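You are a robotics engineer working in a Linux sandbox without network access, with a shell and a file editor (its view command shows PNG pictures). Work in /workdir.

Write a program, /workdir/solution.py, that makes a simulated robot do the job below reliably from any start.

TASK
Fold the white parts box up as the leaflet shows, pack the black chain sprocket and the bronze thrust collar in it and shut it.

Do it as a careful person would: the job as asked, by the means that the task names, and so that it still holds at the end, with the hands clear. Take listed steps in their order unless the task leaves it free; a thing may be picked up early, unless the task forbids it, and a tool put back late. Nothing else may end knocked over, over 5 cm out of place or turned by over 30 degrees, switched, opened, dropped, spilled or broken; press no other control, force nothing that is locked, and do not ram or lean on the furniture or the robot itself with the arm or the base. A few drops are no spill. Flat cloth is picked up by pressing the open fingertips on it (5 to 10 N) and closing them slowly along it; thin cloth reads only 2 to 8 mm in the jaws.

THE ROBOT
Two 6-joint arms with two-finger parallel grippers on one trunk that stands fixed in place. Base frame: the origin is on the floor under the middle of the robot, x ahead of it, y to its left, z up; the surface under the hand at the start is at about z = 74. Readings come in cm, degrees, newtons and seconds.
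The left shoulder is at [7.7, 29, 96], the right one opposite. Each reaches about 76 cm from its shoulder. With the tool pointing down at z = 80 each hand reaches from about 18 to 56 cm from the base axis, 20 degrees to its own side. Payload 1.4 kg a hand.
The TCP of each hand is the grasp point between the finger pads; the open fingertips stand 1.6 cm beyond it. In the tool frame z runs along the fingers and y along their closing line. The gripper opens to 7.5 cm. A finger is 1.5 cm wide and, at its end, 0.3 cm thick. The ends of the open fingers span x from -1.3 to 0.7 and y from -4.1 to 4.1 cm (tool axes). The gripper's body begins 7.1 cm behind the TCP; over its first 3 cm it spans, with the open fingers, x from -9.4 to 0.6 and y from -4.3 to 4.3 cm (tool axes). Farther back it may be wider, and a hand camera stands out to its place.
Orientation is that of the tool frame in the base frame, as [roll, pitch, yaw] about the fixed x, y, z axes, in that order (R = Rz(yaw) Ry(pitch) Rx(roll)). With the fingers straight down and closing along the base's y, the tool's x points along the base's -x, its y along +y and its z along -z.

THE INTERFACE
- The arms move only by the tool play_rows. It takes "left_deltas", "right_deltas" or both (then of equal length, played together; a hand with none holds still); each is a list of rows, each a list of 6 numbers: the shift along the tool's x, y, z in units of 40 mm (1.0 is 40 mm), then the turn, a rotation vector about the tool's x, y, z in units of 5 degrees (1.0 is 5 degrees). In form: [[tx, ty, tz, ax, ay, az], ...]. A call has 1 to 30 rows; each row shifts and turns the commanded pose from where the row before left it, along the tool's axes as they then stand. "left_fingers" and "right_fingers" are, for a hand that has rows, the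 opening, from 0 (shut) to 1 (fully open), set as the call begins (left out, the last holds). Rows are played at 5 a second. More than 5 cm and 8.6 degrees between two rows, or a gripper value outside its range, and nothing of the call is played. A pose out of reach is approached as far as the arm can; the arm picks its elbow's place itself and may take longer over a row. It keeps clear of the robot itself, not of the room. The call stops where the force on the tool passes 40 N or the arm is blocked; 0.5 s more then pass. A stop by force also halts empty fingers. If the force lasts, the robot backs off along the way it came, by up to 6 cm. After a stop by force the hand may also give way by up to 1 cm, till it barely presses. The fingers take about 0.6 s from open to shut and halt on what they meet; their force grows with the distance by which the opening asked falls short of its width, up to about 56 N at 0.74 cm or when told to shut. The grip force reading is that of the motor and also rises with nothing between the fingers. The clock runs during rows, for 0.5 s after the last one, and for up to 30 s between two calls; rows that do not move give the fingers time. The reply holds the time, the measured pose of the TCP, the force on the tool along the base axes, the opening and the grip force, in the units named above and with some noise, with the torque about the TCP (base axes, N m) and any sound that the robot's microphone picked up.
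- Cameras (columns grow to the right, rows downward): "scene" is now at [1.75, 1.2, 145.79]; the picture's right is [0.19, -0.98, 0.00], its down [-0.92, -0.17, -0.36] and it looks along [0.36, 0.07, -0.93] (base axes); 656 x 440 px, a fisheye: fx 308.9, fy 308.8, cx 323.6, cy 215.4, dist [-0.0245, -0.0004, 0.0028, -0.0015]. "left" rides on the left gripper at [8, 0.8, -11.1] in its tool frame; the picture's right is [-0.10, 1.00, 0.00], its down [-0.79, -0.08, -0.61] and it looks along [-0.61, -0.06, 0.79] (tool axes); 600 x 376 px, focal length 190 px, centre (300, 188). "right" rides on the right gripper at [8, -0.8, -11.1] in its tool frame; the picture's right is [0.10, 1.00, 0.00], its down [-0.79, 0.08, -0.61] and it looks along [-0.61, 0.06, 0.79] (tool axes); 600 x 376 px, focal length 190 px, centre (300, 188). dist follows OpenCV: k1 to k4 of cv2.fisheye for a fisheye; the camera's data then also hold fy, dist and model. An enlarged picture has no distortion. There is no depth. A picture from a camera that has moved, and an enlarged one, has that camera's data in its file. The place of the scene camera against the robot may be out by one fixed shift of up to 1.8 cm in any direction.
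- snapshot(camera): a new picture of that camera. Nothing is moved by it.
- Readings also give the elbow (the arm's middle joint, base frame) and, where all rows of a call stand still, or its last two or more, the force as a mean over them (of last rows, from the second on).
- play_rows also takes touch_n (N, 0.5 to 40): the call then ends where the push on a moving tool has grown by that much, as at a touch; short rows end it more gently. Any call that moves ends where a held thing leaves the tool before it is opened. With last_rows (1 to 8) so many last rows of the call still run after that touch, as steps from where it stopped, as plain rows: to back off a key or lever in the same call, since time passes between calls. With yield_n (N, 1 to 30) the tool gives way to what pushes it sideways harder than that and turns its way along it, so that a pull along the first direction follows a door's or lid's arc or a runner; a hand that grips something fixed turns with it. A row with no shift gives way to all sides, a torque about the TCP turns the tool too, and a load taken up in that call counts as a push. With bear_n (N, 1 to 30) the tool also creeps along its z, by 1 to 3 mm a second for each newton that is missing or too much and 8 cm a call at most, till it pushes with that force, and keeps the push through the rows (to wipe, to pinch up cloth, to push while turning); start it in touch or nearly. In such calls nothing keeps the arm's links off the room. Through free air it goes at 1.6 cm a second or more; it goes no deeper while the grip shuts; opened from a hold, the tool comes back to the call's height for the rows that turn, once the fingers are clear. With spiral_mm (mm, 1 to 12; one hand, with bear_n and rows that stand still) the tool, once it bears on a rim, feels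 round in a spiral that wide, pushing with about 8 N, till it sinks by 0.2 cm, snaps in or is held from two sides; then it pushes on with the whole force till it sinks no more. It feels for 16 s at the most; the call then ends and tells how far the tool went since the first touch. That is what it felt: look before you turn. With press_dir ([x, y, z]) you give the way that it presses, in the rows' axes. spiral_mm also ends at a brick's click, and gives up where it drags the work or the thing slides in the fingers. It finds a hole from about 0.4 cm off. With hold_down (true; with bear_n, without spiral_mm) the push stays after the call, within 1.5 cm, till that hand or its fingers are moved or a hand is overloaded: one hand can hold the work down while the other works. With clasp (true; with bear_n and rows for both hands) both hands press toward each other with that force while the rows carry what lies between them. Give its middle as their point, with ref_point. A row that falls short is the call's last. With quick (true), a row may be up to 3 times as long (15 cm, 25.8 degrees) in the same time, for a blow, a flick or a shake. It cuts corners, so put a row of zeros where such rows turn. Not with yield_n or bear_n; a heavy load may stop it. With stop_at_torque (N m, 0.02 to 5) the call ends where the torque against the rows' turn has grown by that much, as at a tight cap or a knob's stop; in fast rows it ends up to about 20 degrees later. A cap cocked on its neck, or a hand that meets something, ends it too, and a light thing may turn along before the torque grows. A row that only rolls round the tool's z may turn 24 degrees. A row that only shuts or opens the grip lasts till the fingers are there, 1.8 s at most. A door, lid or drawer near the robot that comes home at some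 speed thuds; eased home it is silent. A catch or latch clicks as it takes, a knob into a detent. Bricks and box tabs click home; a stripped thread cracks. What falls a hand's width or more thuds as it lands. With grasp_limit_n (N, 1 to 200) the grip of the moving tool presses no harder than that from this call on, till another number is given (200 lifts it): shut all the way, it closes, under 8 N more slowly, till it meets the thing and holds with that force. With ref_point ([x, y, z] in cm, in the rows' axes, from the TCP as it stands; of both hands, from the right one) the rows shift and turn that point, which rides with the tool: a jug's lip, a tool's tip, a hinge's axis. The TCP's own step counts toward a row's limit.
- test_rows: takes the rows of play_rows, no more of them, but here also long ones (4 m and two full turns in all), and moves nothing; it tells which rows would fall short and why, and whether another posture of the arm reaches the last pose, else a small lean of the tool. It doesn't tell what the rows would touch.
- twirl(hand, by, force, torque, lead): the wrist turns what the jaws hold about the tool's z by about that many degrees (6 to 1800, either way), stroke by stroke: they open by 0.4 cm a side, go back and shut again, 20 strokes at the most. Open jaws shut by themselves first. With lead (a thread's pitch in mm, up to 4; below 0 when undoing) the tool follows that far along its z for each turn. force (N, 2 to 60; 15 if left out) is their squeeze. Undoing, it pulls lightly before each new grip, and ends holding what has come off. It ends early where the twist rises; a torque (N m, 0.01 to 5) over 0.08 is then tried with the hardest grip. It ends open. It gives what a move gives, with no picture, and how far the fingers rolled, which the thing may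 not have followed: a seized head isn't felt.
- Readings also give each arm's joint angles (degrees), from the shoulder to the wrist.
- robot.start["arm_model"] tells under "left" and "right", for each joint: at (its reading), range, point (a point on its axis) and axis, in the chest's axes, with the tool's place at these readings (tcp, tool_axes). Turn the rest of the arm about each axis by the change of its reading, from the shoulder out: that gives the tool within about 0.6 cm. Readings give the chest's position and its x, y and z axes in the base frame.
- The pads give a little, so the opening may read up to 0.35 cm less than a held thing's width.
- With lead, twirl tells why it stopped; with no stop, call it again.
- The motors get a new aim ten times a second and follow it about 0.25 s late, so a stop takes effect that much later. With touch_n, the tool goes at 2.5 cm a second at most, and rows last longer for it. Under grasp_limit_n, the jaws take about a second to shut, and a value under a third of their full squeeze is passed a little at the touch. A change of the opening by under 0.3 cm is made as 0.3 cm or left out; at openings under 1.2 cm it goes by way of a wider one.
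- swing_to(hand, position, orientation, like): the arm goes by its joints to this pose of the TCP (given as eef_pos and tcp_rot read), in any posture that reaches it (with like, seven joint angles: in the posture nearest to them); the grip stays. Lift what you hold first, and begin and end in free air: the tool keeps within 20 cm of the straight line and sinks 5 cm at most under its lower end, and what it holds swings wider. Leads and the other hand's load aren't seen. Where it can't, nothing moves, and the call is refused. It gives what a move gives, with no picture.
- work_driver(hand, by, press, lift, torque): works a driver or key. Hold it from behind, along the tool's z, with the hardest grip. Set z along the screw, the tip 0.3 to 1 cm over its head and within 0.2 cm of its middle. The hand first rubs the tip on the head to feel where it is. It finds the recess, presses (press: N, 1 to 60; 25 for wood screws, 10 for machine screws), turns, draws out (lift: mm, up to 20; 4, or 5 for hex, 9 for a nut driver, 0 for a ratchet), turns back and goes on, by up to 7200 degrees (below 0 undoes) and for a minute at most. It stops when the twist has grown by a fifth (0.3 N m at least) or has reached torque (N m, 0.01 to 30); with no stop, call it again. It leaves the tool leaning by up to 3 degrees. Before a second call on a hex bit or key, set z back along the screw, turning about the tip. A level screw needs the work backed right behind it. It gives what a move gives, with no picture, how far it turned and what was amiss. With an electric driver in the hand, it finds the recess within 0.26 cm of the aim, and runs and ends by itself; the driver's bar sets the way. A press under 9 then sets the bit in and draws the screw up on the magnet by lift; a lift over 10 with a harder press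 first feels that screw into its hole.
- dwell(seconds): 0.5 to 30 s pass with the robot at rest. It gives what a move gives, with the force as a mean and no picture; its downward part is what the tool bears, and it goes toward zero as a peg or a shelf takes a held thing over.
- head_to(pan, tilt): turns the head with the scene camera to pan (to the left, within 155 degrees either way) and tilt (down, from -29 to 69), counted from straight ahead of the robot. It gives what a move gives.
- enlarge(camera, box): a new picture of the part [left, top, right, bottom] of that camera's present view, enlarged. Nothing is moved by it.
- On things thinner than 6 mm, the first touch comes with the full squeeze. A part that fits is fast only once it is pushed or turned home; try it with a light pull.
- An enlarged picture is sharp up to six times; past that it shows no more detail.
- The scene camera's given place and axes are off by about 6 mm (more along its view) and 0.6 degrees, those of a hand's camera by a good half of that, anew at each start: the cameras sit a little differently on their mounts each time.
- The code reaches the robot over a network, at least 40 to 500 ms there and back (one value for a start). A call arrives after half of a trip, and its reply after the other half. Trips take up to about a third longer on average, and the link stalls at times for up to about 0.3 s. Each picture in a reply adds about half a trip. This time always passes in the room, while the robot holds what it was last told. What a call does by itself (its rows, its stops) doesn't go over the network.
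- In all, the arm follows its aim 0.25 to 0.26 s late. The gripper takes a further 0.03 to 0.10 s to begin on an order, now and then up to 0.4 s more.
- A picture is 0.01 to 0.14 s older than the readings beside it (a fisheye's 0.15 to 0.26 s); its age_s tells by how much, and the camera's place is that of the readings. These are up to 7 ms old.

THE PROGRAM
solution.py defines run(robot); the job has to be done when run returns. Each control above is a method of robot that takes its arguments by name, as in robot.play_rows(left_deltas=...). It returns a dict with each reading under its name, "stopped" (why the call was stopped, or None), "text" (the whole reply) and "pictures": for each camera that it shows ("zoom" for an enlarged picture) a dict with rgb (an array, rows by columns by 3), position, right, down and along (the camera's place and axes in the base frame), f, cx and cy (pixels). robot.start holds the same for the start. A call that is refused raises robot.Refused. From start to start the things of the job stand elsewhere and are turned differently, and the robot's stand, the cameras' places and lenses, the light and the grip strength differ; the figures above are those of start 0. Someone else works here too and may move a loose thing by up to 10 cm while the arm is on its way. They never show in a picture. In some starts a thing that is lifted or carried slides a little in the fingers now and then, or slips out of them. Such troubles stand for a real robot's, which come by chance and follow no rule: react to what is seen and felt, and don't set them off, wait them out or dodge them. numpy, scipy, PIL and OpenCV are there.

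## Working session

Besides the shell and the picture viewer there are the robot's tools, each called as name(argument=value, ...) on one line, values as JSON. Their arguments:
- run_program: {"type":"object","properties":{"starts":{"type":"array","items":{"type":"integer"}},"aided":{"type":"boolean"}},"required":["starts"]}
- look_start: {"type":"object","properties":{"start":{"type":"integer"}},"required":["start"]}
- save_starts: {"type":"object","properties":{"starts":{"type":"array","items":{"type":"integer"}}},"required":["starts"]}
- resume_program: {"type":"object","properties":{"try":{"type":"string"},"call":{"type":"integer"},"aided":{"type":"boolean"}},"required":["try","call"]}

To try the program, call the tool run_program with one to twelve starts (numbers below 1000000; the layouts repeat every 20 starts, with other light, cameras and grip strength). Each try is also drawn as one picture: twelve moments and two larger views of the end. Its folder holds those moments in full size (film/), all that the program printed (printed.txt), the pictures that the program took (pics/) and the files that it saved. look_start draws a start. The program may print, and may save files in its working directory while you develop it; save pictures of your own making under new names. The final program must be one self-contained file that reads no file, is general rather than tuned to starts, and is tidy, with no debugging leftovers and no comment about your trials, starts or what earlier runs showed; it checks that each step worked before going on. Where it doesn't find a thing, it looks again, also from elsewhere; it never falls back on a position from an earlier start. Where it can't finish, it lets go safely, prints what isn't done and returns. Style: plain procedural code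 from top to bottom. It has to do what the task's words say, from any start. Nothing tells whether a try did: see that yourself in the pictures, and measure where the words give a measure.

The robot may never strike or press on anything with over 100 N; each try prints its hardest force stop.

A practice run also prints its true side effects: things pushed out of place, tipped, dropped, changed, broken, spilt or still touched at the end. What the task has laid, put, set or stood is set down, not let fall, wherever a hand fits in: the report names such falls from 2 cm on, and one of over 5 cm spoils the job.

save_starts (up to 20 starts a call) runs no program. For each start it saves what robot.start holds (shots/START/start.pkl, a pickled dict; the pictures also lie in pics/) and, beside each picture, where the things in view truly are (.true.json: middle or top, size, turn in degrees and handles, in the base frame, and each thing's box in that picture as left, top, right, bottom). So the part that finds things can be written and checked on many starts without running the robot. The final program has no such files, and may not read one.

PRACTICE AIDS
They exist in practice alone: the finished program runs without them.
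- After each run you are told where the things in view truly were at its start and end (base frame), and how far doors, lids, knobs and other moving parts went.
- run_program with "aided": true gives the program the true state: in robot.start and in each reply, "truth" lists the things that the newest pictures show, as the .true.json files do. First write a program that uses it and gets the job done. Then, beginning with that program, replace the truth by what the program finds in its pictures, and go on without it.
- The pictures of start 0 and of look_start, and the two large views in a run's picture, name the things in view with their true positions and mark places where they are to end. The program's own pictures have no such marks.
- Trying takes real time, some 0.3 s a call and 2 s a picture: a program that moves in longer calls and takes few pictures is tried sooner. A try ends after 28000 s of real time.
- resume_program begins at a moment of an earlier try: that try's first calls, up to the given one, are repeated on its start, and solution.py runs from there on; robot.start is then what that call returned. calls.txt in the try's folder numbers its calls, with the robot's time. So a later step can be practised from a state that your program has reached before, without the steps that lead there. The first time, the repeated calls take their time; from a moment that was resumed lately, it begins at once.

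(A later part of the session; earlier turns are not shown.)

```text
truly, parts that move: white parts box back wall turns from 90 (shut) to 0 (open) degrees: -0 at the start, -1.3 to 90.5 on the way, 87.8 at the end; white parts box right side turns from 90 (shut) to 0 (open) degrees: -0 at the start, -0 to 131 on the way, 90 at the end; white parts box left front ear turns from 90 (shut) to 0 (open) degrees: -0 at the start, -0 to 146.1 on the way, 89.6 at the end; white parts box right back ear turns from 90 (shut) to 0 (open) degrees: 0 at the start, 0 to 151.1 on the way, 89.5 at the end; white parts box inner wall turns from 90 (shut) to 0 (open) degrees: -0 at the start, -0 to 110.4 on the way, 97.9 at the end; white parts box left side turns from 90 (shut) to 0 (open) degrees: -0 at the start, -0 to 129.5 on the way, 89.6 at the end; white parts box wall top turns from 90 (shut) to 0 (open) degrees: -0 at the start, -0.3 to 81.3 on the way, 81.3 at the end; white parts box left back ear turns from 90 (shut) to 0 (open) degrees: 0 at the start, 0 to 149.4 on the way, 89.5 at the end
the part isn't in the fingers; trying again
the part isn't in the fingers; trying again
1223 #611 end front=90 top=81 inner=98 back=88 lid=94 flap=86 s-=90 w-=94 e-+=90 s+=90 w+=92 e++=90 B[37.5, -5.9, 74.1],-5,0
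real 1450

start 159: the program ran to its end; ended at 1307 s after 594 calls; force stops 1, the hardest at 40 N; side effects: none; picture: runs/112_start159/film.png
truly, at the start (base frame, cm): white parts box middle [33.8, 5.4, 74.1], turned -4.0 degrees; black chain sprocket middle [60.6, -13.6, 74.8], turned 154.0 degrees; white parts box inside top [33.8, 5.5, 74.3], turned -4.0 degrees; bronze thrust collar middle [48.9, -15.0, 74.8], turned 38.0 degrees; white parts box back wall middle [34.6, 15.8, 74.1], turned to -0.0 degrees (shut 90.0, open 0.0); white parts box left back ear middle [24.2, 16.3, 74.1], turned to 0.0 degrees (shut 90.0, open 0.0); white parts box left side middle [23.4, 6.1, 74.1], turned to -0.0 degrees (shut 90.0, open 0.0); white parts box right back ear middle [44.9, 14.8, 74.1], turned to 0.0 degrees (shut 90.0, open 0.0); white parts box right side middle [44.2, 4.6, 74.1], turned to -0.0 degrees (shut 90.0, open 0.0); white parts box lid middle [35.3, 25.6, 74.1], turned to 0.0 degrees (shut 90.0, open 0.0); white parts box left lid wing middle [26.0, 26.6, 74.1], turned to 0.0 degrees (shut 90.0, open 0.0); white parts box front wall middle [33.1, -5.0, 74.1], turned to -0.0 degrees (shut 90.0, open 0.0); white parts box left front ear middle [22.7, -4.1, 74.1], turned to -0.0 degrees (shut 90.0, open 0.0); white parts box wall top middle [32.8, -8.1, 74.1], turned to -0.0 degrees (shut 90.0, open 0.0); white parts box right lid wing middle [44.6, 25.3, 74.1], turned to 0.0 degrees (shut 90.0, open 0.0); white parts box right front ear middle [43.5, -5.6, 74.1], turned to -0.0 degrees (shut 90.0, open 0.0)
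truly, at the end (base frame, cm): white parts box middle [42.0, -1.7, 74.1], turned 9.0 degrees; black chain sprocket middle [39.4, -2.7, 75.1], turned -122.0 degrees; white parts box inside top [42.0, -1.5, 74.3], turned 9.0 degrees; bronze thrust collar middle [45.3, -4.0, 75.1], turned 119.0 degrees; white parts box wall top middle [43.2, -9.0, 79.7], turned to 86.6 degrees (shut 90.0, open 0.0); white parts box front wall middle [43.2, -9.3, 76.9], turned to 89.5 degrees (shut 90.0, open 0.0); white parts box inner wall middle [43.1, -8.6, 77.0], turned to 92.6 degrees (shut 90.0, open 0.0); white parts box lid flap middle [43.0, -8.1, 76.9], turned to 85.7 degrees (shut 90.0, open 0.0); white parts box left back ear middle [36.2, 4.8, 76.9], turned to 89.5 degrees (shut 90.0, open 0.0); white parts box back wall middle [40.8, 6.0, 76.9], turned to 87.8 degrees (shut 90.0, open 0.0); white parts box left side middle [34.5, -2.9, 76.9], turned to 89.8 degrees (shut 90.0, open 0.0); white parts box left lid wing middle [35.0, -2.4, 77.3], turned to 94.2 degrees (shut 90.0, open 0.0); white parts box right back ear middle [45.6, 6.3, 76.9], turned to 89.6 degrees (shut 90.0, open 0.0); white parts box lid middle [41.9, -1.0, 79.4], turned to 94.1 degrees (shut 90.0, open 0.0)
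truly, parts that move: white parts box back wall turns from 90 (shut) to 0 (open) degrees: -0 at the start, -3.4 to 90.5 on the way, 87.8 at the end; white parts box left back ear turns from 90 (shut) to 0 (open) degrees: 0 at the start, 0 to 150.2 on the way, 89.5 at the end; white parts box left side turns from 90 (shut) to 0 (open) degrees: -0 at the start, -0 to 129 on the way, 89.8 at the end; white parts box right back ear turns from 90 (shut) to 0 (open) degrees: 0 at the start, 0 to 150.7 on the way, 89.6 at the end; white parts box right side turns from 90 (shut) to 0 (open) degrees: -0 at the start, -0 to 126.6 on the way, 89.6 at the end; white parts box lid turns from 90 (shut) to 0 (open) degrees: 0 at the start, -0.2 to 94.1 on the way, 94.1 at the end; white parts box left lid wing turns from 90 (shut) to 0 (open) degrees: 0 at the start, 0 to 160.2 on the way, 94.2 at the end; white parts box front wall turns from 90 (shut) to 0 (open) degrees: -0 at the start, -0.2 to 90.5 on the way, 89.5 at the end
the part isn't in the fingers; trying again
1306 #594 end front=90 top=87 inner=93 back=88 lid=94 flap=86 s-=90 w-=94 e-+=90 e++=90 B[42.0, -1.7, 74.1],9,0
real 1486

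start 168: the program ran to its end; ended at 1272 s after 597 calls; force stops 0; side effects: none; picture: runs/112_start168/film.png
truly, at the start (base frame, cm): white parts box middle [30.0, 4.0, 74.1], turned 19.0 degrees; black chain sprocket middle [55.1, -3.4, 74.8], turned -4.0 degrees; white parts box inside top [29.9, 4.1, 74.3], turned 19.0 degrees; bronze thrust collar middle [24.6, -20.1, 74.8], turned 82.0 degrees; white parts box back wall middle [26.6, 13.8, 74.1], turned to -0.0 degrees (shut 90.0, open 0.0); white parts box right side middle [39.8, 7.3, 74.1], turned to -0.0 degrees (shut 90.0, open 0.0); white parts box right back ear middle [36.5, 17.0, 74.1], turned to 0.0 degrees (shut 90.0, open 0.0); white parts box inner wall middle [35.4, -11.7, 74.1], turned to -0.0 degrees (shut 90.0, open 0.0); white parts box wall top middle [34.4, -8.8, 74.1], turned to -0.0 degrees (shut 90.0, open 0.0); white parts box left side middle [20.1, 0.6, 74.1], turned to -0.0 degrees (shut 90.0, open 0.0); white parts box front wall middle [33.4, -5.9, 74.1], turned to -0.0 degrees (shut 90.0, open 0.0); white parts box left back ear middle [16.8, 10.3, 74.1], turned to 0.0 degrees (shut 90.0, open 0.0); white parts box right front ear middle [43.1, -2.4, 74.1], turned to -0.0 degrees (shut 90.0, open 0.0); white parts box lid middle [23.4, 23.2, 74.1], turned to -0.0 degrees (shut 90.0, open 0.0); white parts box left front ear middle [23.5, -9.1, 74.1], turned to -0.0 degrees (shut 90.0, open 0.0); white parts box right lid wing middle [32.1, 26.5, 74.1], turned to 0.0 degrees (shut 90.0, open 0.0)
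truly, at the end (base frame, cm): white parts box middle [45.0, -3.8, 74.1], turned 15.0 degrees; black chain sprocket middle [42.3, -4.8, 75.1], turned 70.0 degrees; white parts box wall top middle [46.9, -10.9, 79.7], turned to 90.2 degrees (shut 90.0, open 0.0); box leaflet middle [60.8, 28.9, 87.3], turned -82.0 degrees; white parts box front wall middle [47.0, -11.2, 76.9], turned to 89.5 degrees (shut 90.0, open 0.0); white parts box left side middle [37.6, -5.9, 76.9], turned to 90.0 degrees (shut 90.0, open 0.0); white parts box inner wall middle [46.8, -10.5, 76.9], turned to 89.0 degrees (shut 90.0, open 0.0); white parts box left lid wing middle [38.1, -5.2, 77.2], turned to 95.2 degrees (shut 90.0, open 0.0); white parts box lid flap middle [46.7, -10.1, 76.7], turned to 85.0 degrees (shut 90.0, open 0.0); white parts box lid middle [44.8, -3.1, 79.3], turned to 94.8 degrees (shut 90.0, open 0.0); white parts box left back ear middle [38.5, 2.0, 76.9], turned to 89.5 degrees (shut 90.0, open 0.0); white parts box back wall middle [42.9, 3.7, 76.9], turned to 87.9 degrees (shut 90.0, open 0.0)
truly, parts that move: white parts box back wall turns from 90 (shut) to 0 (open) degrees: -0 at the start, -3.7 to 90.5 on the way, 87.9 at the end; white parts box right side turns from 90 (shut) to 0 (open) degrees: -0 at the start, -0 to 129.7 on the way, 90.5 at the end; white parts box right back ear turns from 90 (shut) to 0 (open) degrees: 0 at the start, 0 to 150.8 on the way, 89.5 at the end; white parts box inner wall turns from 90 (shut) to 0 (open) degrees: -0 at the start, -0 to 137.9 on the way, 89 at the end; white parts box wall top turns from 90 (shut) to 0 (open) degrees: -0 at the start, -0.3 to 91.9 on the way, 90.2 at the end; white parts box left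 side turns from 90 (shut) to 0 (open) degrees: -0 at the start, -0 to 135.5 on the way, 90 at the end; white parts box front wall turns from 90 (shut) to 0 (open) degrees: -0 at the start, -0.1 to 90.6 on the way, 89.5 at the end; white parts box left back ear turns from 90 (shut) to 0 (open) degrees: 0 at the start, -2.2 to 150.1 on the way, 89.5 at the end
the lid isn't seen over the box; trying again
1271 #597 end front=90 top=90 inner=89 back=88 lid=95 flap=85 s-=90 w-=95 e-+=90 B[45.0, -3.8, 74.1],15,0
real 1524

start 152: the program ran to its end; ended at 1283 s after 557 calls; force stops 0; side effects: none; picture: runs/112_start152/film.png
truly, at the start (base frame, cm): white parts box middle [40.9, 16.2, 74.1], turned -27.0 degrees; black chain sprocket middle [37.1, -7.8, 74.8], turned 108.0 degrees; white parts box inside top [40.9, 16.4, 74.3], turned -27.0 degrees; bronze thrust collar middle [54.0, -16.6, 74.8], turned -32.0 degrees; white parts box left front ear middle [26.9, 11.8, 74.1], turned to -0.0 degrees (shut 90.0, open 0.0); white parts box left side middle [31.6, 20.9, 74.1], turned to -0.0 degrees (shut 90.0, open 0.0); white parts box front wall middle [36.1, 6.9, 74.1], turned to -0.0 degrees (shut 90.0, open 0.0); white parts box wall top middle [34.7, 4.2, 74.1], turned to -0.0 degrees (shut 90.0, open 0.0); white parts box inner wall middle [33.3, 1.5, 74.1], turned to -0.0 degrees (shut 90.0, open 0.0); white parts box left back ear middle [36.3, 30.1, 74.1], turned to 0.0 degrees (shut 90.0, open 0.0); white parts box right front ear middle [45.4, 2.3, 74.1], turned to -0.0 degrees (shut 90.0, open 0.0); white parts box back wall middle [45.6, 25.5, 74.1], turned to -0.0 degrees (shut 90.0, open 0.0); white parts box right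 side middle [50.1, 11.5, 74.1], turned to -0.0 degrees (shut 90.0, open 0.0); white parts box right back ear middle [54.8, 20.6, 74.1], turned to 0.0 degrees (shut 90.0, open 0.0); white parts box left lid wing middle [42.0, 38.8, 74.1], turned to 0.0 degrees (shut 90.0, open 0.0); white parts box lid middle [50.1, 34.3, 74.1], turned to 0.0 degrees (shut 90.0, open 0.0)
truly, at the end (base frame, cm): white parts box middle [43.0, 5.8, 74.1], turned 10.0 degrees; black chain sprocket middle [40.0, 5.3, 75.1], turned 178.0 degrees; white parts box inside top [42.9, 5.9, 74.3], turned 10.0 degrees; bronze thrust collar middle [46.3, 3.5, 75.1], turned 6.0 degrees; white parts box left back ear middle [37.1, 12.2, 76.9], turned to 89.5 degrees (shut 90.0, open 0.0); white parts box back wall middle [41.7, 13.4, 76.9], turned to 87.8 degrees (shut 90.0, open 0.0); white parts box right back ear middle [46.4, 13.8, 76.9], turned to 89.5 degrees (shut 90.0, open 0.0); white parts box lid middle [42.9, 6.5, 79.4], turned to 94.3 degrees (shut 90.0, open 0.0); white parts box left lid wing middle [36.0, 5.1, 77.3], turned to 95.2 degrees (shut 90.0, open 0.0); white parts box left side middle [35.4, 4.5, 76.9], turned to 89.6 degrees (shut 90.0, open 0.0); white parts box right lid wing middle [49.9, 7.4, 77.3], turned to 93.5 degrees (shut 90.0, open 0.0); white parts box wall top middle [44.2, -1.5, 79.7], turned to 87.8 degrees (shut 90.0, open 0.0); white parts box right side middle [50.5, 7.1, 76.9], turned to 89.6 degrees (shut 90.0, open 0.0); white parts box front wall middle [44.3, -1.8, 76.9], turned to 89.5 degrees (shut 90.0, open 0.0); white parts box inner wall middle [44.1, -1.1, 77.0], turned to 91.4 degrees (shut 90.0, open 0.0)
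truly, parts that move: white parts box left front ear turns from 90 (shut) to 0 (open) degrees: -0 at the start, -0 to 146.5 on the way, 89.6 at the end; white parts box left side turns from 90 (shut) to 0 (open) degrees: -0 at the start, -0 to 127.9 on the way, 89.6 at the end; white parts box front wall turns from 90 (shut) to 0 (open) degrees: -0 at the start, -0.1 to 90.5 on the way, 89.5 at the end; white parts box wall top turns from 90 (shut) to 0 (open) degrees: -0 at the start, -0.3 to 89.7 on the way, 87.8 at the end; white parts box inner wall turns from 90 (shut) to 0 (open) degrees: -0 at the start, -0 to 135.3 on the way, 91.4 at the end; white parts box left back ear turns from 90 (shut) to 0 (open) degrees: 0 at the start, 0 to 151.2 on the way, 89.5 at the end; white parts box right front ear turns from 90 (shut) to 0 (open) degrees: -0 at the start, -0 to 146.4 on the way, 89.6 at the end; white parts box back wall turns from 90 (shut) to 0 (open) degrees: -0 at the start, -3 to 90.5 on the way, 87.8 at the end
the right hand stopped short: stopped in row 5 (right hand): the held thing left the tool; the commanded pose is now the measured one; trying again
1282 #557 end front=90 top=88 inner=91 back=88 lid=94 s-=90 w-=95 e-+=90 s+=90 w+=94 e++=90 B[43.0, 5.8, 74.1],10,0
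real 1508

start 165: the program ran to its end; ended at 1000 s after 522 calls; force stops 0; side effects: none; picture: runs/112_start165/film.png
truly, at the start (base frame, cm): white parts box middle [38.7, 28.8, 74.1], turned 0.0 degrees; black chain sprocket middle [41.0, 1.5, 74.8], turned -163.0 degrees; white parts box inside top [38.7, 29.0, 74.3], turned 0.0 degrees; bronze thrust collar middle [30.7, -0.3, 74.8], turned 179.0 degrees; white parts box left side middle [28.3, 28.9, 74.1], turned to -0.0 degrees (shut 90.0, open 0.0); white parts box left front ear middle [28.3, 18.6, 74.1], turned to -0.0 degrees (shut 90.0, open 0.0); white parts box front wall middle [38.7, 18.4, 74.1], turned to -0.0 degrees (shut 90.0, open 0.0); white parts box left back ear middle [28.3, 39.1, 74.1], turned to 0.0 degrees (shut 90.0, open 0.0); white parts box wall top middle [38.7, 15.3, 74.1], turned to -0.0 degrees (shut 90.0, open 0.0); white parts box back wall middle [38.7, 39.3, 74.1], turned to -0.0 degrees (shut 90.0, open 0.0); white parts box inner wall middle [38.6, 12.3, 74.1], turned to -0.0 degrees (shut 90.0, open 0.0); white parts box right side middle [49.1, 28.8, 74.1], turned to -0.0 degrees (shut 90.0, open 0.0); white parts box right front ear middle [49.1, 18.6, 74.1], turned to -0.0 degrees (shut 90.0, open 0.0); white parts box right back ear middle [49.1, 39.1, 74.1], turned to 0.0 degrees (shut 90.0, open 0.0); white parts box left lid wing middle [29.4, 49.5, 74.1], turned to 0.0 degrees (shut 90.0, open 0.0); white parts box lid middle [38.7, 49.2, 74.1], turned to 0.0 degrees (shut 90.0, open 0.0)
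truly, at the end (base frame, cm): white parts box middle [37.5, 6.0, 74.1], turned 15.0 degrees; black chain sprocket middle [48.8, -18.9, 74.8], turned 169.0 degrees; white parts box inside top [37.4, 6.2, 74.3], turned 15.0 degrees; bronze thrust collar middle [27.8, -27.2, 74.8], turned 134.0 degrees; white parts box lid flap middle [31.7, 27.3, 90.7], turned to -2.9 degrees (shut 90.0, open 0.0); white parts box lid middle [33.2, 21.7, 83.3], turned to 14.4 degrees (shut 90.0, open 0.0); white parts box left lid wing middle [24.2, 19.5, 83.6], turned to 0.4 degrees (shut 90.0, open 0.0); white parts box right lid wing middle [40.5, 22.1, 84.8], turned to 93.5 degrees (shut 90.0, open 0.0); white parts box back wall middle [34.9, 15.5, 75.9], turned to 38.5 degrees (shut 90.0, open 0.0); white parts box left back ear middle [30.9, 12.0, 77.0], turned to 87.2 degrees (shut 90.0, open 0.0); white parts box right back ear middle [40.2, 14.4, 77.0], turned to 87.8 degrees (shut 90.0, open 0.0); white parts box left side middle [30.0, 4.0, 76.9], turned to 88.9 degrees (shut 90.0, open 0.0); white parts box right side middle [44.9, 8.0, 76.9], turned to 88.8 degrees (shut 90.0, open 0.0); white parts box left front ear middle [34.8, -2.3, 77.0], turned to 89.6 degrees (shut 90.0, open 0.0); white parts box wall top middle [39.4, -1.1, 79.7], turned to 79.7 degrees (shut 90.0, open 0.0); white parts box front wall middle [39.5, -1.4, 76.9], turned to 89.6 degrees (shut 90.0, open 0.0)
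truly, parts that move: white parts box left side turns from 90 (shut) to 0 (open) degrees: -0 at the start, -0 to 131.1 on the way, 88.9 at the end; white parts box left front ear turns from 90 (shut) to 0 (open) degrees: -0 at the start, -0 to 146.5 on the way, 89.6 at the end; white parts box front wall turns from 90 (shut) to 0 (open) degrees: -0 at the start, -0.1 to 90.5 on the way, 89.6 at the end; white parts box left back ear turns from 90 (shut) to 0 (open) degrees: 0 at the start, 0 to 149.4 on the way, 87.2 at the end; white parts box wall top turns from 90 (shut) to 0 (open) degrees: -0 at the start, -0.3 to 80.2 on the way, 79.7 at the end; white parts box back wall turns from 90 (shut) to 0 (open) degrees: -0 at the start, -5.6 to 43 on the way, 38.5 at the end; white parts box inner wall turns from 90 (shut) to 0 (open) degrees: -0 at the start, -0 to 134.2 on the way, 99.4 at the end; white parts box right side turns from 90 (shut) to 0 (open) degrees: -0 at the start, -0 to 134.4 on the way, 88.8 at the end
the left hand can't get there; trying again
the left hand can't get there; trying again
the left hand can't get there; trying again
the left hand can't get there; trying again
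the left hand can't get there; trying again
FAILED the left hand can't get there
1000 #522 end front=90 top=80 back=38 lid=14 flap=-3 s-=89 e--=90 e-+=87 s+=89 w+=94 e++=88 B[37.5, 6.0, 74.1],15,0
real 1124

start 154: the program ran to its end; ended at 1295 s after 668 calls; force stops 0; side effects: none; picture: runs/112_start154/film.png
truly, at the start (base frame, cm): white parts box middle [32.9, 12.2, 74.1], turned -37.0 degrees; black chain sprocket middle [24.3, -14.6, 74.8], turned -173.0 degrees; white parts box inside top [33.0, 12.3, 74.3], turned -37.0 degrees; bronze thrust collar middle [48.2, -5.2, 74.8], turned 149.0 degrees; white parts box back wall middle [39.1, 20.5, 74.1], turned to -0.0 degrees (shut 90.0, open 0.0); white parts box left back ear middle [30.8, 26.7, 74.1], turned to 0.0 degrees (shut 90.0, open 0.0); white parts box left side middle [24.5, 18.5, 74.1], turned to -0.0 degrees (shut 90.0, open 0.0); white parts box lid middle [45.1, 28.4, 74.1], turned to 0.0 degrees (shut 90.0, open 0.0); white parts box right back ear middle [47.3, 14.1, 74.1], turned to 0.0 degrees (shut 90.0, open 0.0); white parts box right side middle [41.2, 5.9, 74.1], turned to -0.0 degrees (shut 90.0, open 0.0); white parts box left lid wing middle [37.9, 34.3, 74.1], turned to 0.0 degrees (shut 90.0, open 0.0); white parts box front wall middle [26.6, 3.9, 74.1], turned to -0.0 degrees (shut 90.0, open 0.0); white parts box left front ear middle [18.4, 10.3, 74.1], turned to -0.0 degrees (shut 90.0, open 0.0); white parts box right lid wing middle [52.7, 23.0, 74.1], turned to 0.0 degrees (shut 90.0, open 0.0); white parts box wall top middle [24.7, 1.4, 74.1], turned to -0.0 degrees (shut 90.0, open 0.0); white parts box right front ear middle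 [34.9, -2.3, 74.1], turned to -0.0 degrees (shut 90.0, open 0.0)
truly, at the end (base frame, cm): white parts box middle [42.3, 0.6, 74.1], turned 7.0 degrees; black chain sprocket middle [39.6, -0.5, 75.1], turned -149.0 degrees; white parts box inside top [42.3, 0.7, 74.3], turned 7.0 degrees; bronze thrust collar middle [45.6, -2.0, 75.1], turned -146.0 degrees; white parts box left back ear middle [36.7, 7.3, 76.9], turned to 89.5 degrees (shut 90.0, open 0.0); white parts box back wall middle [41.4, 8.3, 76.9], turned to 87.7 degrees (shut 90.0, open 0.0); white parts box wall top middle [43.1, -6.8, 79.6], turned to 91.5 degrees (shut 90.0, open 0.0); white parts box front wall middle [43.2, -7.1, 76.9], turned to 89.5 degrees (shut 90.0, open 0.0); white parts box inner wall middle [43.1, -6.4, 76.9], turned to 87.8 degrees (shut 90.0, open 0.0); white parts box lid flap middle [43.0, -5.9, 77.2], turned to 87.0 degrees (shut 90.0, open 0.0); white parts box right back ear middle [46.0, 8.4, 76.8], turned to 89.5 degrees (shut 90.0, open 0.0); white parts box left side middle [34.7, -0.3, 76.9], turned to 90.0 degrees (shut 90.0, open 0.0); white parts box left lid wing middle [35.2, 0.1, 77.5], turned to 93.3 degrees (shut 90.0, open 0.0); white parts box lid middle [42.2, 1.3, 79.6], turned to 92.8 degrees (shut 90.0, open 0.0)
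truly, parts that move: white parts box back wall turns from 90 (shut) to 0 (open) degrees: -0 at the start, -6.4 to 90.5 on the way, 87.7 at the end; white parts box left back ear turns from 90 (shut) to 0 (open) degrees: 0 at the start, 0 to 150.1 on the way, 89.5 at the end; white parts box left side turns from 90 (shut) to 0 (open) degrees: -0 at the start, -0 to 127.3 on the way, 90 at the end; white parts box lid turns from 90 (shut) to 0 (open) degrees: 0 at the start, -0.2 to 92.8 on the way, 92.8 at the end; white parts box right back ear turns from 90 (shut) to 0 (open) degrees: 0 at the start, 0 to 150.6 on the way, 89.5 at the end; white parts box right side turns from 90 (shut) to 0 (open) degrees: -0 at the start, -0 to 133.6 on the way, 91.3 at the end; white parts box left lid wing turns from 90 (shut) to 0 (open) degrees: 0 at the start, 0 to 159.4 on the way, 93.3 at the end; white parts box front wall turns from 90 (shut) to 0 (open) degrees: -0 at the start, -0.1 to 90.6 on the way, 89.5 at the end
the tabs haven't clicked; trying again
the part isn't in the fingers; trying again
1295 #668 end front=90 top=92 inner=88 back=88 lid=93 flap=87 s-=90 w-=93 e-+=90 e++=90 B[42.3, 0.6, 74.1],7,0
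real 1567

start 161: the program ran to its end; ended at 1466 s after 683 calls; force stops 1, the hardest at 40 N; side effects: none; picture: runs/112_start161/film.png
truly, at the start (base frame, cm): white parts box middle [43.1, 10.2, 74.1], turned 0.0 degrees; black chain sprocket middle [53.2, -16.7, 74.8], turned -79.0 degrees; white parts box inside top [43.1, 10.4, 74.3], turned 0.0 degrees; bronze thrust collar middle [38.2, -13.8, 74.8], turned 54.0 degrees; white parts box lid flap middle [43.3, 40.0, 74.1], turned to 0.0 degrees (shut 90.0, open 0.0); white parts box left lid wing middle [33.9, 30.9, 74.1], turned to 0.0 degrees (shut 90.0, open 0.0); white parts box lid middle [43.2, 30.5, 74.1], turned to 0.0 degrees (shut 90.0, open 0.0); white parts box right lid wing middle [52.5, 30.8, 74.1], turned to 0.0 degrees (shut 90.0, open 0.0); white parts box left back ear middle [32.8, 20.5, 74.1], turned to 0.0 degrees (shut 90.0, open 0.0); white parts box back wall middle [43.2, 20.6, 74.1], turned to -0.0 degrees (shut 90.0, open 0.0); white parts box right back ear middle [53.6, 20.4, 74.1], turned to 0.0 degrees (shut 90.0, open 0.0)
truly, at the end (base frame, cm): white parts box middle [44.4, 1.0, 74.1], turned 12.0 degrees; black chain sprocket middle [41.7, 0.4, 75.1], turned 10.0 degrees; white parts box inside top [44.3, 1.2, 74.3], turned 12.0 degrees; bronze thrust collar middle [47.8, -0.9, 75.1], turned 130.0 degrees; white parts box left back ear middle [38.2, 7.2, 76.9], turned to 89.5 degrees (shut 90.0, open 0.0); white parts box back wall middle [42.7, 8.6, 76.9], turned to 87.8 degrees (shut 90.0, open 0.0); white parts box right back ear middle [47.5, 9.2, 76.9], turned to 89.5 degrees (shut 90.0, open 0.0); white parts box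 wall top middle [45.9, -6.2, 79.7], turned to 87.8 degrees (shut 90.0, open 0.0); white parts box front wall middle [46.0, -6.5, 76.9], turned to 89.5 degrees (shut 90.0, open 0.0); white parts box inner wall middle [45.8, -5.8, 77.0], turned to 91.5 degrees (shut 90.0, open 0.0); white parts box lid flap middle [45.7, -5.4, 77.0], turned to 86.3 degrees (shut 90.0, open 0.0); white parts box lid middle [44.2, 1.7, 79.5], turned to 93.6 degrees (shut 90.0, open 0.0); white parts box left lid wing middle [37.4, -0.1, 77.4], turned to 94.1 degrees (shut 90.0, open 0.0); white parts box left side middle [36.9, -0.6, 76.9], turned to 89.8 degrees (shut 90.0, open 0.0)
truly, parts that move: white parts box lid flap turns from 90 (shut) to 0 (open) degrees: 0 at the start, -26.7 to 110.8 on the way, 86.3 at the end; white parts box left lid wing turns from 90 (shut) to 0 (open) degrees: 0 at the start, 0 to 159.8 on the way, 94.1 at the end; white parts box lid turns from 90 (shut) to 0 (open) degrees: 0 at the start, -0.3 to 93.6 on the way, 93.6 at the end; white parts box right lid wing turns from 90 (shut) to 0 (open) degrees: 0 at the start, 0 to 157.2 on the way, 92.6 at the end; white parts box left back ear turns from 90 (shut) to 0 (open) degrees: 0 at the start, 0 to 150.5 on the way, 89.5 at the end; white parts box back wall turns from 90 (shut) to 0 (open) degrees: -0 at the start, -3.3 to 90.5 on the way, 87.8 at the end; white parts box right back ear turns from 90 (shut) to 0 (open) degrees: 0 at the start, 0 to 151.1 on the way, 89.5 at the end; white parts box left side turns from 90 (shut) to 0 (open) degrees: -0 at the start, -0 to 134.1 on the way, 89.8 at the end
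the box can't be brought within reach; trying again
1465 #683 end front=90 top=88 inner=92 back=88 lid=94 flap=86 s-=90 w-=94 e-+=90 e++=90 B[44.4, 1.0, 74.1],12,0
real 1582

start 162: the program ran to its end; ended at 1125 s after 564 calls; force stops 1, the hardest at 40 N; side effects: none; picture: runs/112_start162/film.png
truly, at the start (base frame, cm): white parts box middle [40.1, 18.2, 74.1], turned 12.0 degrees; black chain sprocket middle [61.0, -10.1, 74.8], turned -148.0 degrees; white parts box inside top [40.0, 18.3, 74.3], turned 12.0 degrees; bronze thrust collar middle [41.4, -17.6, 74.8], turned 171.0 degrees; white parts box left side middle [29.9, 16.0, 74.1], turned to -0.0 degrees (shut 90.0, open 0.0); white parts box left front ear middle [32.0, 6.0, 74.1], turned to -0.0 degrees (shut 90.0, open 0.0); white parts box left back ear middle [27.8, 26.0, 74.1], turned to 0.0 degrees (shut 90.0, open 0.0); white parts box front wall middle [42.2, 8.0, 74.1], turned to -0.0 degrees (shut 90.0, open 0.0); white parts box wall top middle [42.9, 4.9, 74.1], turned to -0.0 degrees (shut 90.0, open 0.0); white parts box back wall middle [37.9, 28.4, 74.1], turned to -0.0 degrees (shut 90.0, open 0.0); white parts box inner wall middle [43.5, 2.0, 74.1], turned to -0.0 degrees (shut 90.0, open 0.0); white parts box right side middle [50.3, 20.3, 74.1], turned to -0.0 degrees (shut 90.0, open 0.0); white parts box left lid wing middle [26.7, 36.4, 74.1], turned to 0.0 degrees (shut 90.0, open 0.0); white parts box right front ear middle [52.4, 10.3, 74.1], turned to -0.0 degrees (shut 90.0, open 0.0); white parts box right back ear middle [48.1, 30.3, 74.1], turned to 0.0 degrees (shut 90.0, open 0.0); white parts box lid middle [35.9, 38.0, 74.1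], turned to 0.0 degrees (shut 90.0, open 0.0)
truly, at the end (base frame, cm): white parts box middle [40.3, 1.1, 74.1], turned 5.0 degrees; black chain sprocket middle [37.8, 0.4, 75.1], turned -71.0 degrees; white parts box inside top [40.3, 1.3, 74.3], turned 5.0 degrees; bronze thrust collar middle [43.5, -1.8, 75.1], turned -159.0 degrees; white parts box left back ear middle [34.9, 8.0, 76.9], turned to 89.5 degrees (shut 90.0, open 0.0); white parts box back wall middle [39.6, 8.9, 76.9], turned to 87.8 degrees (shut 90.0, open 0.0); white parts box wall top middle [40.9, -6.2, 79.7], turned to 80.5 degrees (shut 90.0, open 0.0); white parts box right back ear middle [44.4, 8.9, 76.9], turned to 89.6 degrees (shut 90.0, open 0.0); white parts box front wall middle [41.0, -6.5, 76.9], turned to 89.6 degrees (shut 90.0, open 0.0); white parts box inner wall middle [40.9, -5.8, 77.0], turned to 98.6 degrees (shut 90.0, open 0.0); white parts box lid flap middle [40.9, -5.4, 77.1], turned to 86.6 degrees (shut 90.0, open 0.0); white parts box lid middle [40.2, 1.8, 79.5], turned to 93.3 degrees (shut 90.0, open 0.0); white parts box left lid wing middle [33.2, 1.0, 77.4], turned to 94.2 degrees (shut 90.0, open 0.0); white parts box left side middle [32.6, 0.5, 76.9], turned to 89.4 degrees (shut 90.0, open 0.0)
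truly, parts that move: white parts box left side turns from 90 (shut) to 0 (open) degrees: -0 at the start, -0 to 131.2 on the way, 89.4 at the end; white parts box left front ear turns from 90 (shut) to 0 (open) degrees: -0 at the start, -0 to 146.7 on the way, 89.6 at the end; white parts box left back ear turns from 90 (shut) to 0 (open) degrees: 0 at the start, 0 to 150.2 on the way, 89.5 at the end; white parts box front wall turns from 90 (shut) to 0 (open) degrees: -0 at the start, -0.2 to 90.5 on the way, 89.6 at the end; white parts box wall top turns from 90 (shut) to 0 (open) degrees: -0 at the start, -0.3 to 82 on the way, 80.5 at the end; white parts box back wall turns from 90 (shut) to 0 (open) degrees: -0 at the start, -4.8 to 90.5 on the way, 87.8 at the end; white parts box inner wall turns from 90 (shut) to 0 (open) degrees: -0 at the start, -0 to 128.6 on the way, 98.6 at the end; white parts box right side turns from 90 (shut) to 0 (open) degrees: -0 at the start, -0 to 134 on the way, 89.4 at the end
1125 #564 end front=90 top=80 inner=99 back=88 lid=93 flap=87 s-=89 w-=94 e-+=90 e++=90 B[40.3, 1.1, 74.1],5,0
real 1350

start 150: the program ran to its end; ended at 1255 s after 571 calls; force stops 0; side effects: none; picture: runs/112_start150/film.png
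truly, at the start (base frame, cm): white parts box middle [40.4, 20.8, 74.1], turned 7.0 degrees; black chain sprocket middle [46.7, -24.2, 74.8], turned 79.0 degrees; white parts box inside top [40.4, 21.0, 74.3], turned 7.0 degrees; bronze thrust collar middle [60.4, -11.3, 74.8], turned -62.0 degrees; white parts box left side middle [30.1, 19.5, 74.1], turned to -0.0 degrees (shut 90.0, open 0.0); white parts box left back ear middle [28.8, 29.7, 74.1], turned to 0.0 degrees (shut 90.0, open 0.0); white parts box back wall middle [39.1, 31.2, 74.1], turned to -0.0 degrees (shut 90.0, open 0.0); white parts box left front ear middle [31.4, 9.3, 74.1], turned to -0.0 degrees (shut 90.0, open 0.0); white parts box front wall middle [41.7, 10.5, 74.1], turned to -0.0 degrees (shut 90.0, open 0.0); white parts box wall top middle [42.1, 7.4, 74.1], turned to -0.0 degrees (shut 90.0, open 0.0); white parts box right side middle [50.8, 22.1, 74.1], turned to -0.0 degrees (shut 90.0, open 0.0); white parts box left lid wing middle [28.6, 40.1, 74.1], turned to 0.0 degrees (shut 90.0, open 0.0); white parts box right back ear middle [49.5, 32.3, 74.1], turned to 0.0 degrees (shut 90.0, open 0.0); white parts box inner wall middle [42.5, 4.4, 74.1], turned to -0.0 degrees (shut 90.0, open 0.0); white parts box lid middle [37.9, 41.0, 74.1], turned to 0.0 degrees (shut 90.0, open 0.0); white parts box right front ear middle [52.0, 11.9, 74.1], turned to -0.0 degrees (shut 90.0, open 0.0)
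truly, at the end (base frame, cm): white parts box middle [43.0, 2.7, 74.1], turned 12.0 degrees; black chain sprocket middle [40.3, 1.3, 75.1], turned -48.0 degrees; white parts box inside top [42.9, 2.9, 74.3], turned 12.0 degrees; bronze thrust collar middle [45.2, 5.8, 75.1], turned -156.0 degrees; white parts box left back ear middle [36.8, 8.9, 76.9], turned to 89.4 degrees (shut 90.0, open 0.0); white parts box back wall middle [41.3, 10.3, 76.9], turned to 87.6 degrees (shut 90.0, open 0.0); white parts box right back ear middle [46.0, 10.9, 76.9], turned to 89.4 degrees (shut 90.0, open 0.0); white parts box wall top middle [44.5, -4.4, 79.7], turned to 86.9 degrees (shut 90.0, open 0.0); white parts box lid middle [42.8, 3.4, 79.8], turned to 91.3 degrees (shut 90.0, open 0.0); white parts box left lid wing middle [36.0, 1.6, 77.7], turned to 95.0 degrees (shut 90.0, open 0.0); white parts box front wall middle [44.6, -4.8, 76.9], turned to 89.5 degrees (shut 90.0, open 0.0); white parts box lid flap middle [44.4, -3.6, 77.6], turned to 88.4 degrees (shut 90.0, open 0.0); white parts box inner wall middle [44.5, -4.1, 77.0], turned to 92.4 degrees (shut 90.0, open 0.0); white parts box left side middle [35.5, 1.1, 76.9], turned to 89.1 degrees (shut 90.0, open 0.0); white parts box right lid wing middle [49.8, 4.6, 77.7], turned to 93.5 degrees (shut 90.0, open 0.0)
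truly, parts that move: white parts box left side turns from 90 (shut) to 0 (open) degrees: -0 at the start, -0 to 126.4 on the way, 89.1 at the end; white parts box left back ear turns from 90 (shut) to 0 (open) degrees: 0 at the start, 0 to 150.9 on the way, 89.4 at the end; white parts box back wall turns from 90 (shut) to 0 (open) degrees: -0 at the start, -1.6 to 90.5 on the way, 87.6 at the end; white parts box left front ear turns from 90 (shut) to 0 (open) degrees: -0 at the start, -0 to 145.4 on the way, 89.6 at the end; white parts box front wall turns from 90 (shut) to 0 (open) degrees: -0 at the start, -0.2 to 90.5 on the way, 89.5 at the end; white parts box wall top turns from 90 (shut) to 0 (open) degrees: -0 at the start, -0.4 to 88.4 on the way, 86.9 at the end; white parts box right side turns from 90 (shut) to 0 (open) degrees: -0 at the start, -0 to 135.1 on the way, 89.1 at the end; white parts box left lid wing turns from 90 (shut) to 0 (open) degrees: 0 at the start, 0 to 162 on the way, 95 at the end
the right hand stopped short: stopped in row 3 (right hand): the held thing left the tool; the commanded pose is now the measured one; trying again
1254 #571 end front=90 top=87 inner=92 back=88 lid=91 flap=88 s-=89 w-=95 e-+=89 w+=94 e++=89 B[43.0, 2.7, 74.1],12,0
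real 1469

start 157: the program ran to its end; ended at 1539 s after 470 calls; force stops 0; side effects: none; picture: runs/112_start157/film.png
truly, at the start (base frame, cm): white parts box middle [30.7, 15.1, 74.1], turned -17.0 degrees; black chain sprocket middle [26.0, -8.8, 74.8], turned 90.0 degrees; white parts box inside top [30.8, 15.3, 74.3], turned -17.0 degrees; bronze thrust collar middle [57.7, -8.1, 74.8], turned 108.0 degrees; white parts box front wall middle [27.6, 5.2, 74.1], turned to -0.0 degrees (shut 90.0, open 0.0); white parts box right side middle [40.7, 12.0, 74.1], turned to -0.0 degrees (shut 90.0, open 0.0); white parts box left side middle [20.8, 18.2, 74.1], turned to -0.0 degrees (shut 90.0, open 0.0); white parts box back wall middle [33.9, 25.0, 74.1], turned to -0.0 degrees (shut 90.0, open 0.0); white parts box wall top middle [26.7, 2.2, 74.1], turned to -0.0 degrees (shut 90.0, open 0.0); white parts box right front ear middle [37.6, 2.2, 74.1], turned to -0.0 degrees (shut 90.0, open 0.0); white parts box left front ear middle [17.7, 8.4, 74.1], turned to -0.0 degrees (shut 90.0, open 0.0); white parts box right back ear middle [43.8, 21.8, 74.1], turned to 0.0 degrees (shut 90.0, open 0.0); white parts box inner wall middle [25.8, -0.7, 74.1], turned to -0.0 degrees (shut 90.0, open 0.0); white parts box left back ear middle [23.9, 28.0, 74.1], turned to 0.0 degrees (shut 90.0, open 0.0); white parts box lid middle [36.9, 34.5, 74.1], turned to 0.0 degrees (shut 90.0, open 0.0); white parts box right lid wing middle [45.8, 32.0, 74.1], turned to 0.0 degrees (shut 90.0, open 0.0)
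truly, at the end (base frame, cm): white parts box middle [33.2, -33.7, 75.8], turned -20.0 degrees; white parts box inside top [33.3, -33.5, 76.0], turned -20.0 degrees; bronze thrust collar middle [52.4, -25.4, 74.8], turned 93.0 degrees; white parts box inner wall middle [30.4, -41.8, 83.0], turned to 59.8 degrees (shut 90.0, open 0.0); white parts box left front ear middle [25.8, -38.5, 80.1], turned to 85.3 degrees (shut 90.0, open 0.0); white parts box wall top middle [29.5, -44.0, 81.4], turned to 40.1 degrees (shut 90.0, open 0.0); white parts box left side middle [25.7, -30.5, 78.7], turned to 78.0 degrees (shut 90.0, open 0.0); white parts box front wall middle [30.1, -42.4, 78.9], turned to 45.2 degrees (shut 90.0, open 0.0); white parts box right front ear middle [35.9, -42.3, 79.9], turned to 85.3 degrees (shut 90.0, open 0.0); white parts box left back ear middle [31.0, -24.5, 78.4], turned to 87.4 degrees (shut 90.0, open 0.0); white parts box right side middle [41.2, -36.3, 78.3], turned to 77.4 degrees (shut 90.0, open 0.0); white parts box right back ear middle [41.1, -28.3, 78.1], turned to 87.7 degrees (shut 90.0, open 0.0); white parts box back wall middle [36.8, -23.9, 74.8], turned to 4.2 degrees (shut 90.0, open 0.0); white parts box left lid wing middle [31.7, -11.1, 74.8], turned to 0.0 degrees (shut 90.0, open 0.0); white parts box lid middle [40.3, -14.7, 74.5], turned to 0.9 degrees (shut 90.0, open 0.0); white parts box right lid wing middle [49.1, -17.6, 74.3], turned to 0.7 degrees (shut 90.0, open 0.0)
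truly, parts that move: white parts box front wall turns from 90 (shut) to 0 (open) degrees: -0 at the start, -0.2 to 90.5 on the way, 45.2 at the end; white parts box right side turns from 90 (shut) to 0 (open) degrees: -0 at the start, -0 to 131.8 on the way, 77.4 at the end; white parts box left side turns from 90 (shut) to 0 (open) degrees: -0 at the start, -0 to 132.7 on the way, 78 at the end; white parts box back wall turns from 90 (shut) to 0 (open) degrees: -0 at the start, -1.3 to 18.2 on the way, 4.2 at the end; white parts box wall top turns from 90 (shut) to 0 (open) degrees: -0 at the start, -0.3 to 86.2 on the way, 40.1 at the end; white parts box right front ear turns from 90 (shut) to 0 (open) degrees: -0 at the start, -0 to 146.9 on the way, 85.3 at the end; white parts box left front ear turns from 90 (shut) to 0 (open) degrees: -0 at the start, -0 to 146.1 on the way, 85.3 at the end; white parts box right back ear turns from 90 (shut) to 0 (open) degrees: 0 at the start, 0 to 151.3 on the way, 87.7 at the end
the right hand can't get there; trying again
the tabs haven't clicked; trying again
the box isn't seen; trying again
the box isn't seen; trying again
the box isn't seen; trying again
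the box isn't seen; trying again
FAILED the box isn't seen
1539 #470 end front=45 top=40 inner=60 back=4 s-=78 e--=85 e-+=87 s+=77 e+-=85 e++=88 B[33.2, -33.7, 75.8],-20,7
real 2107
```

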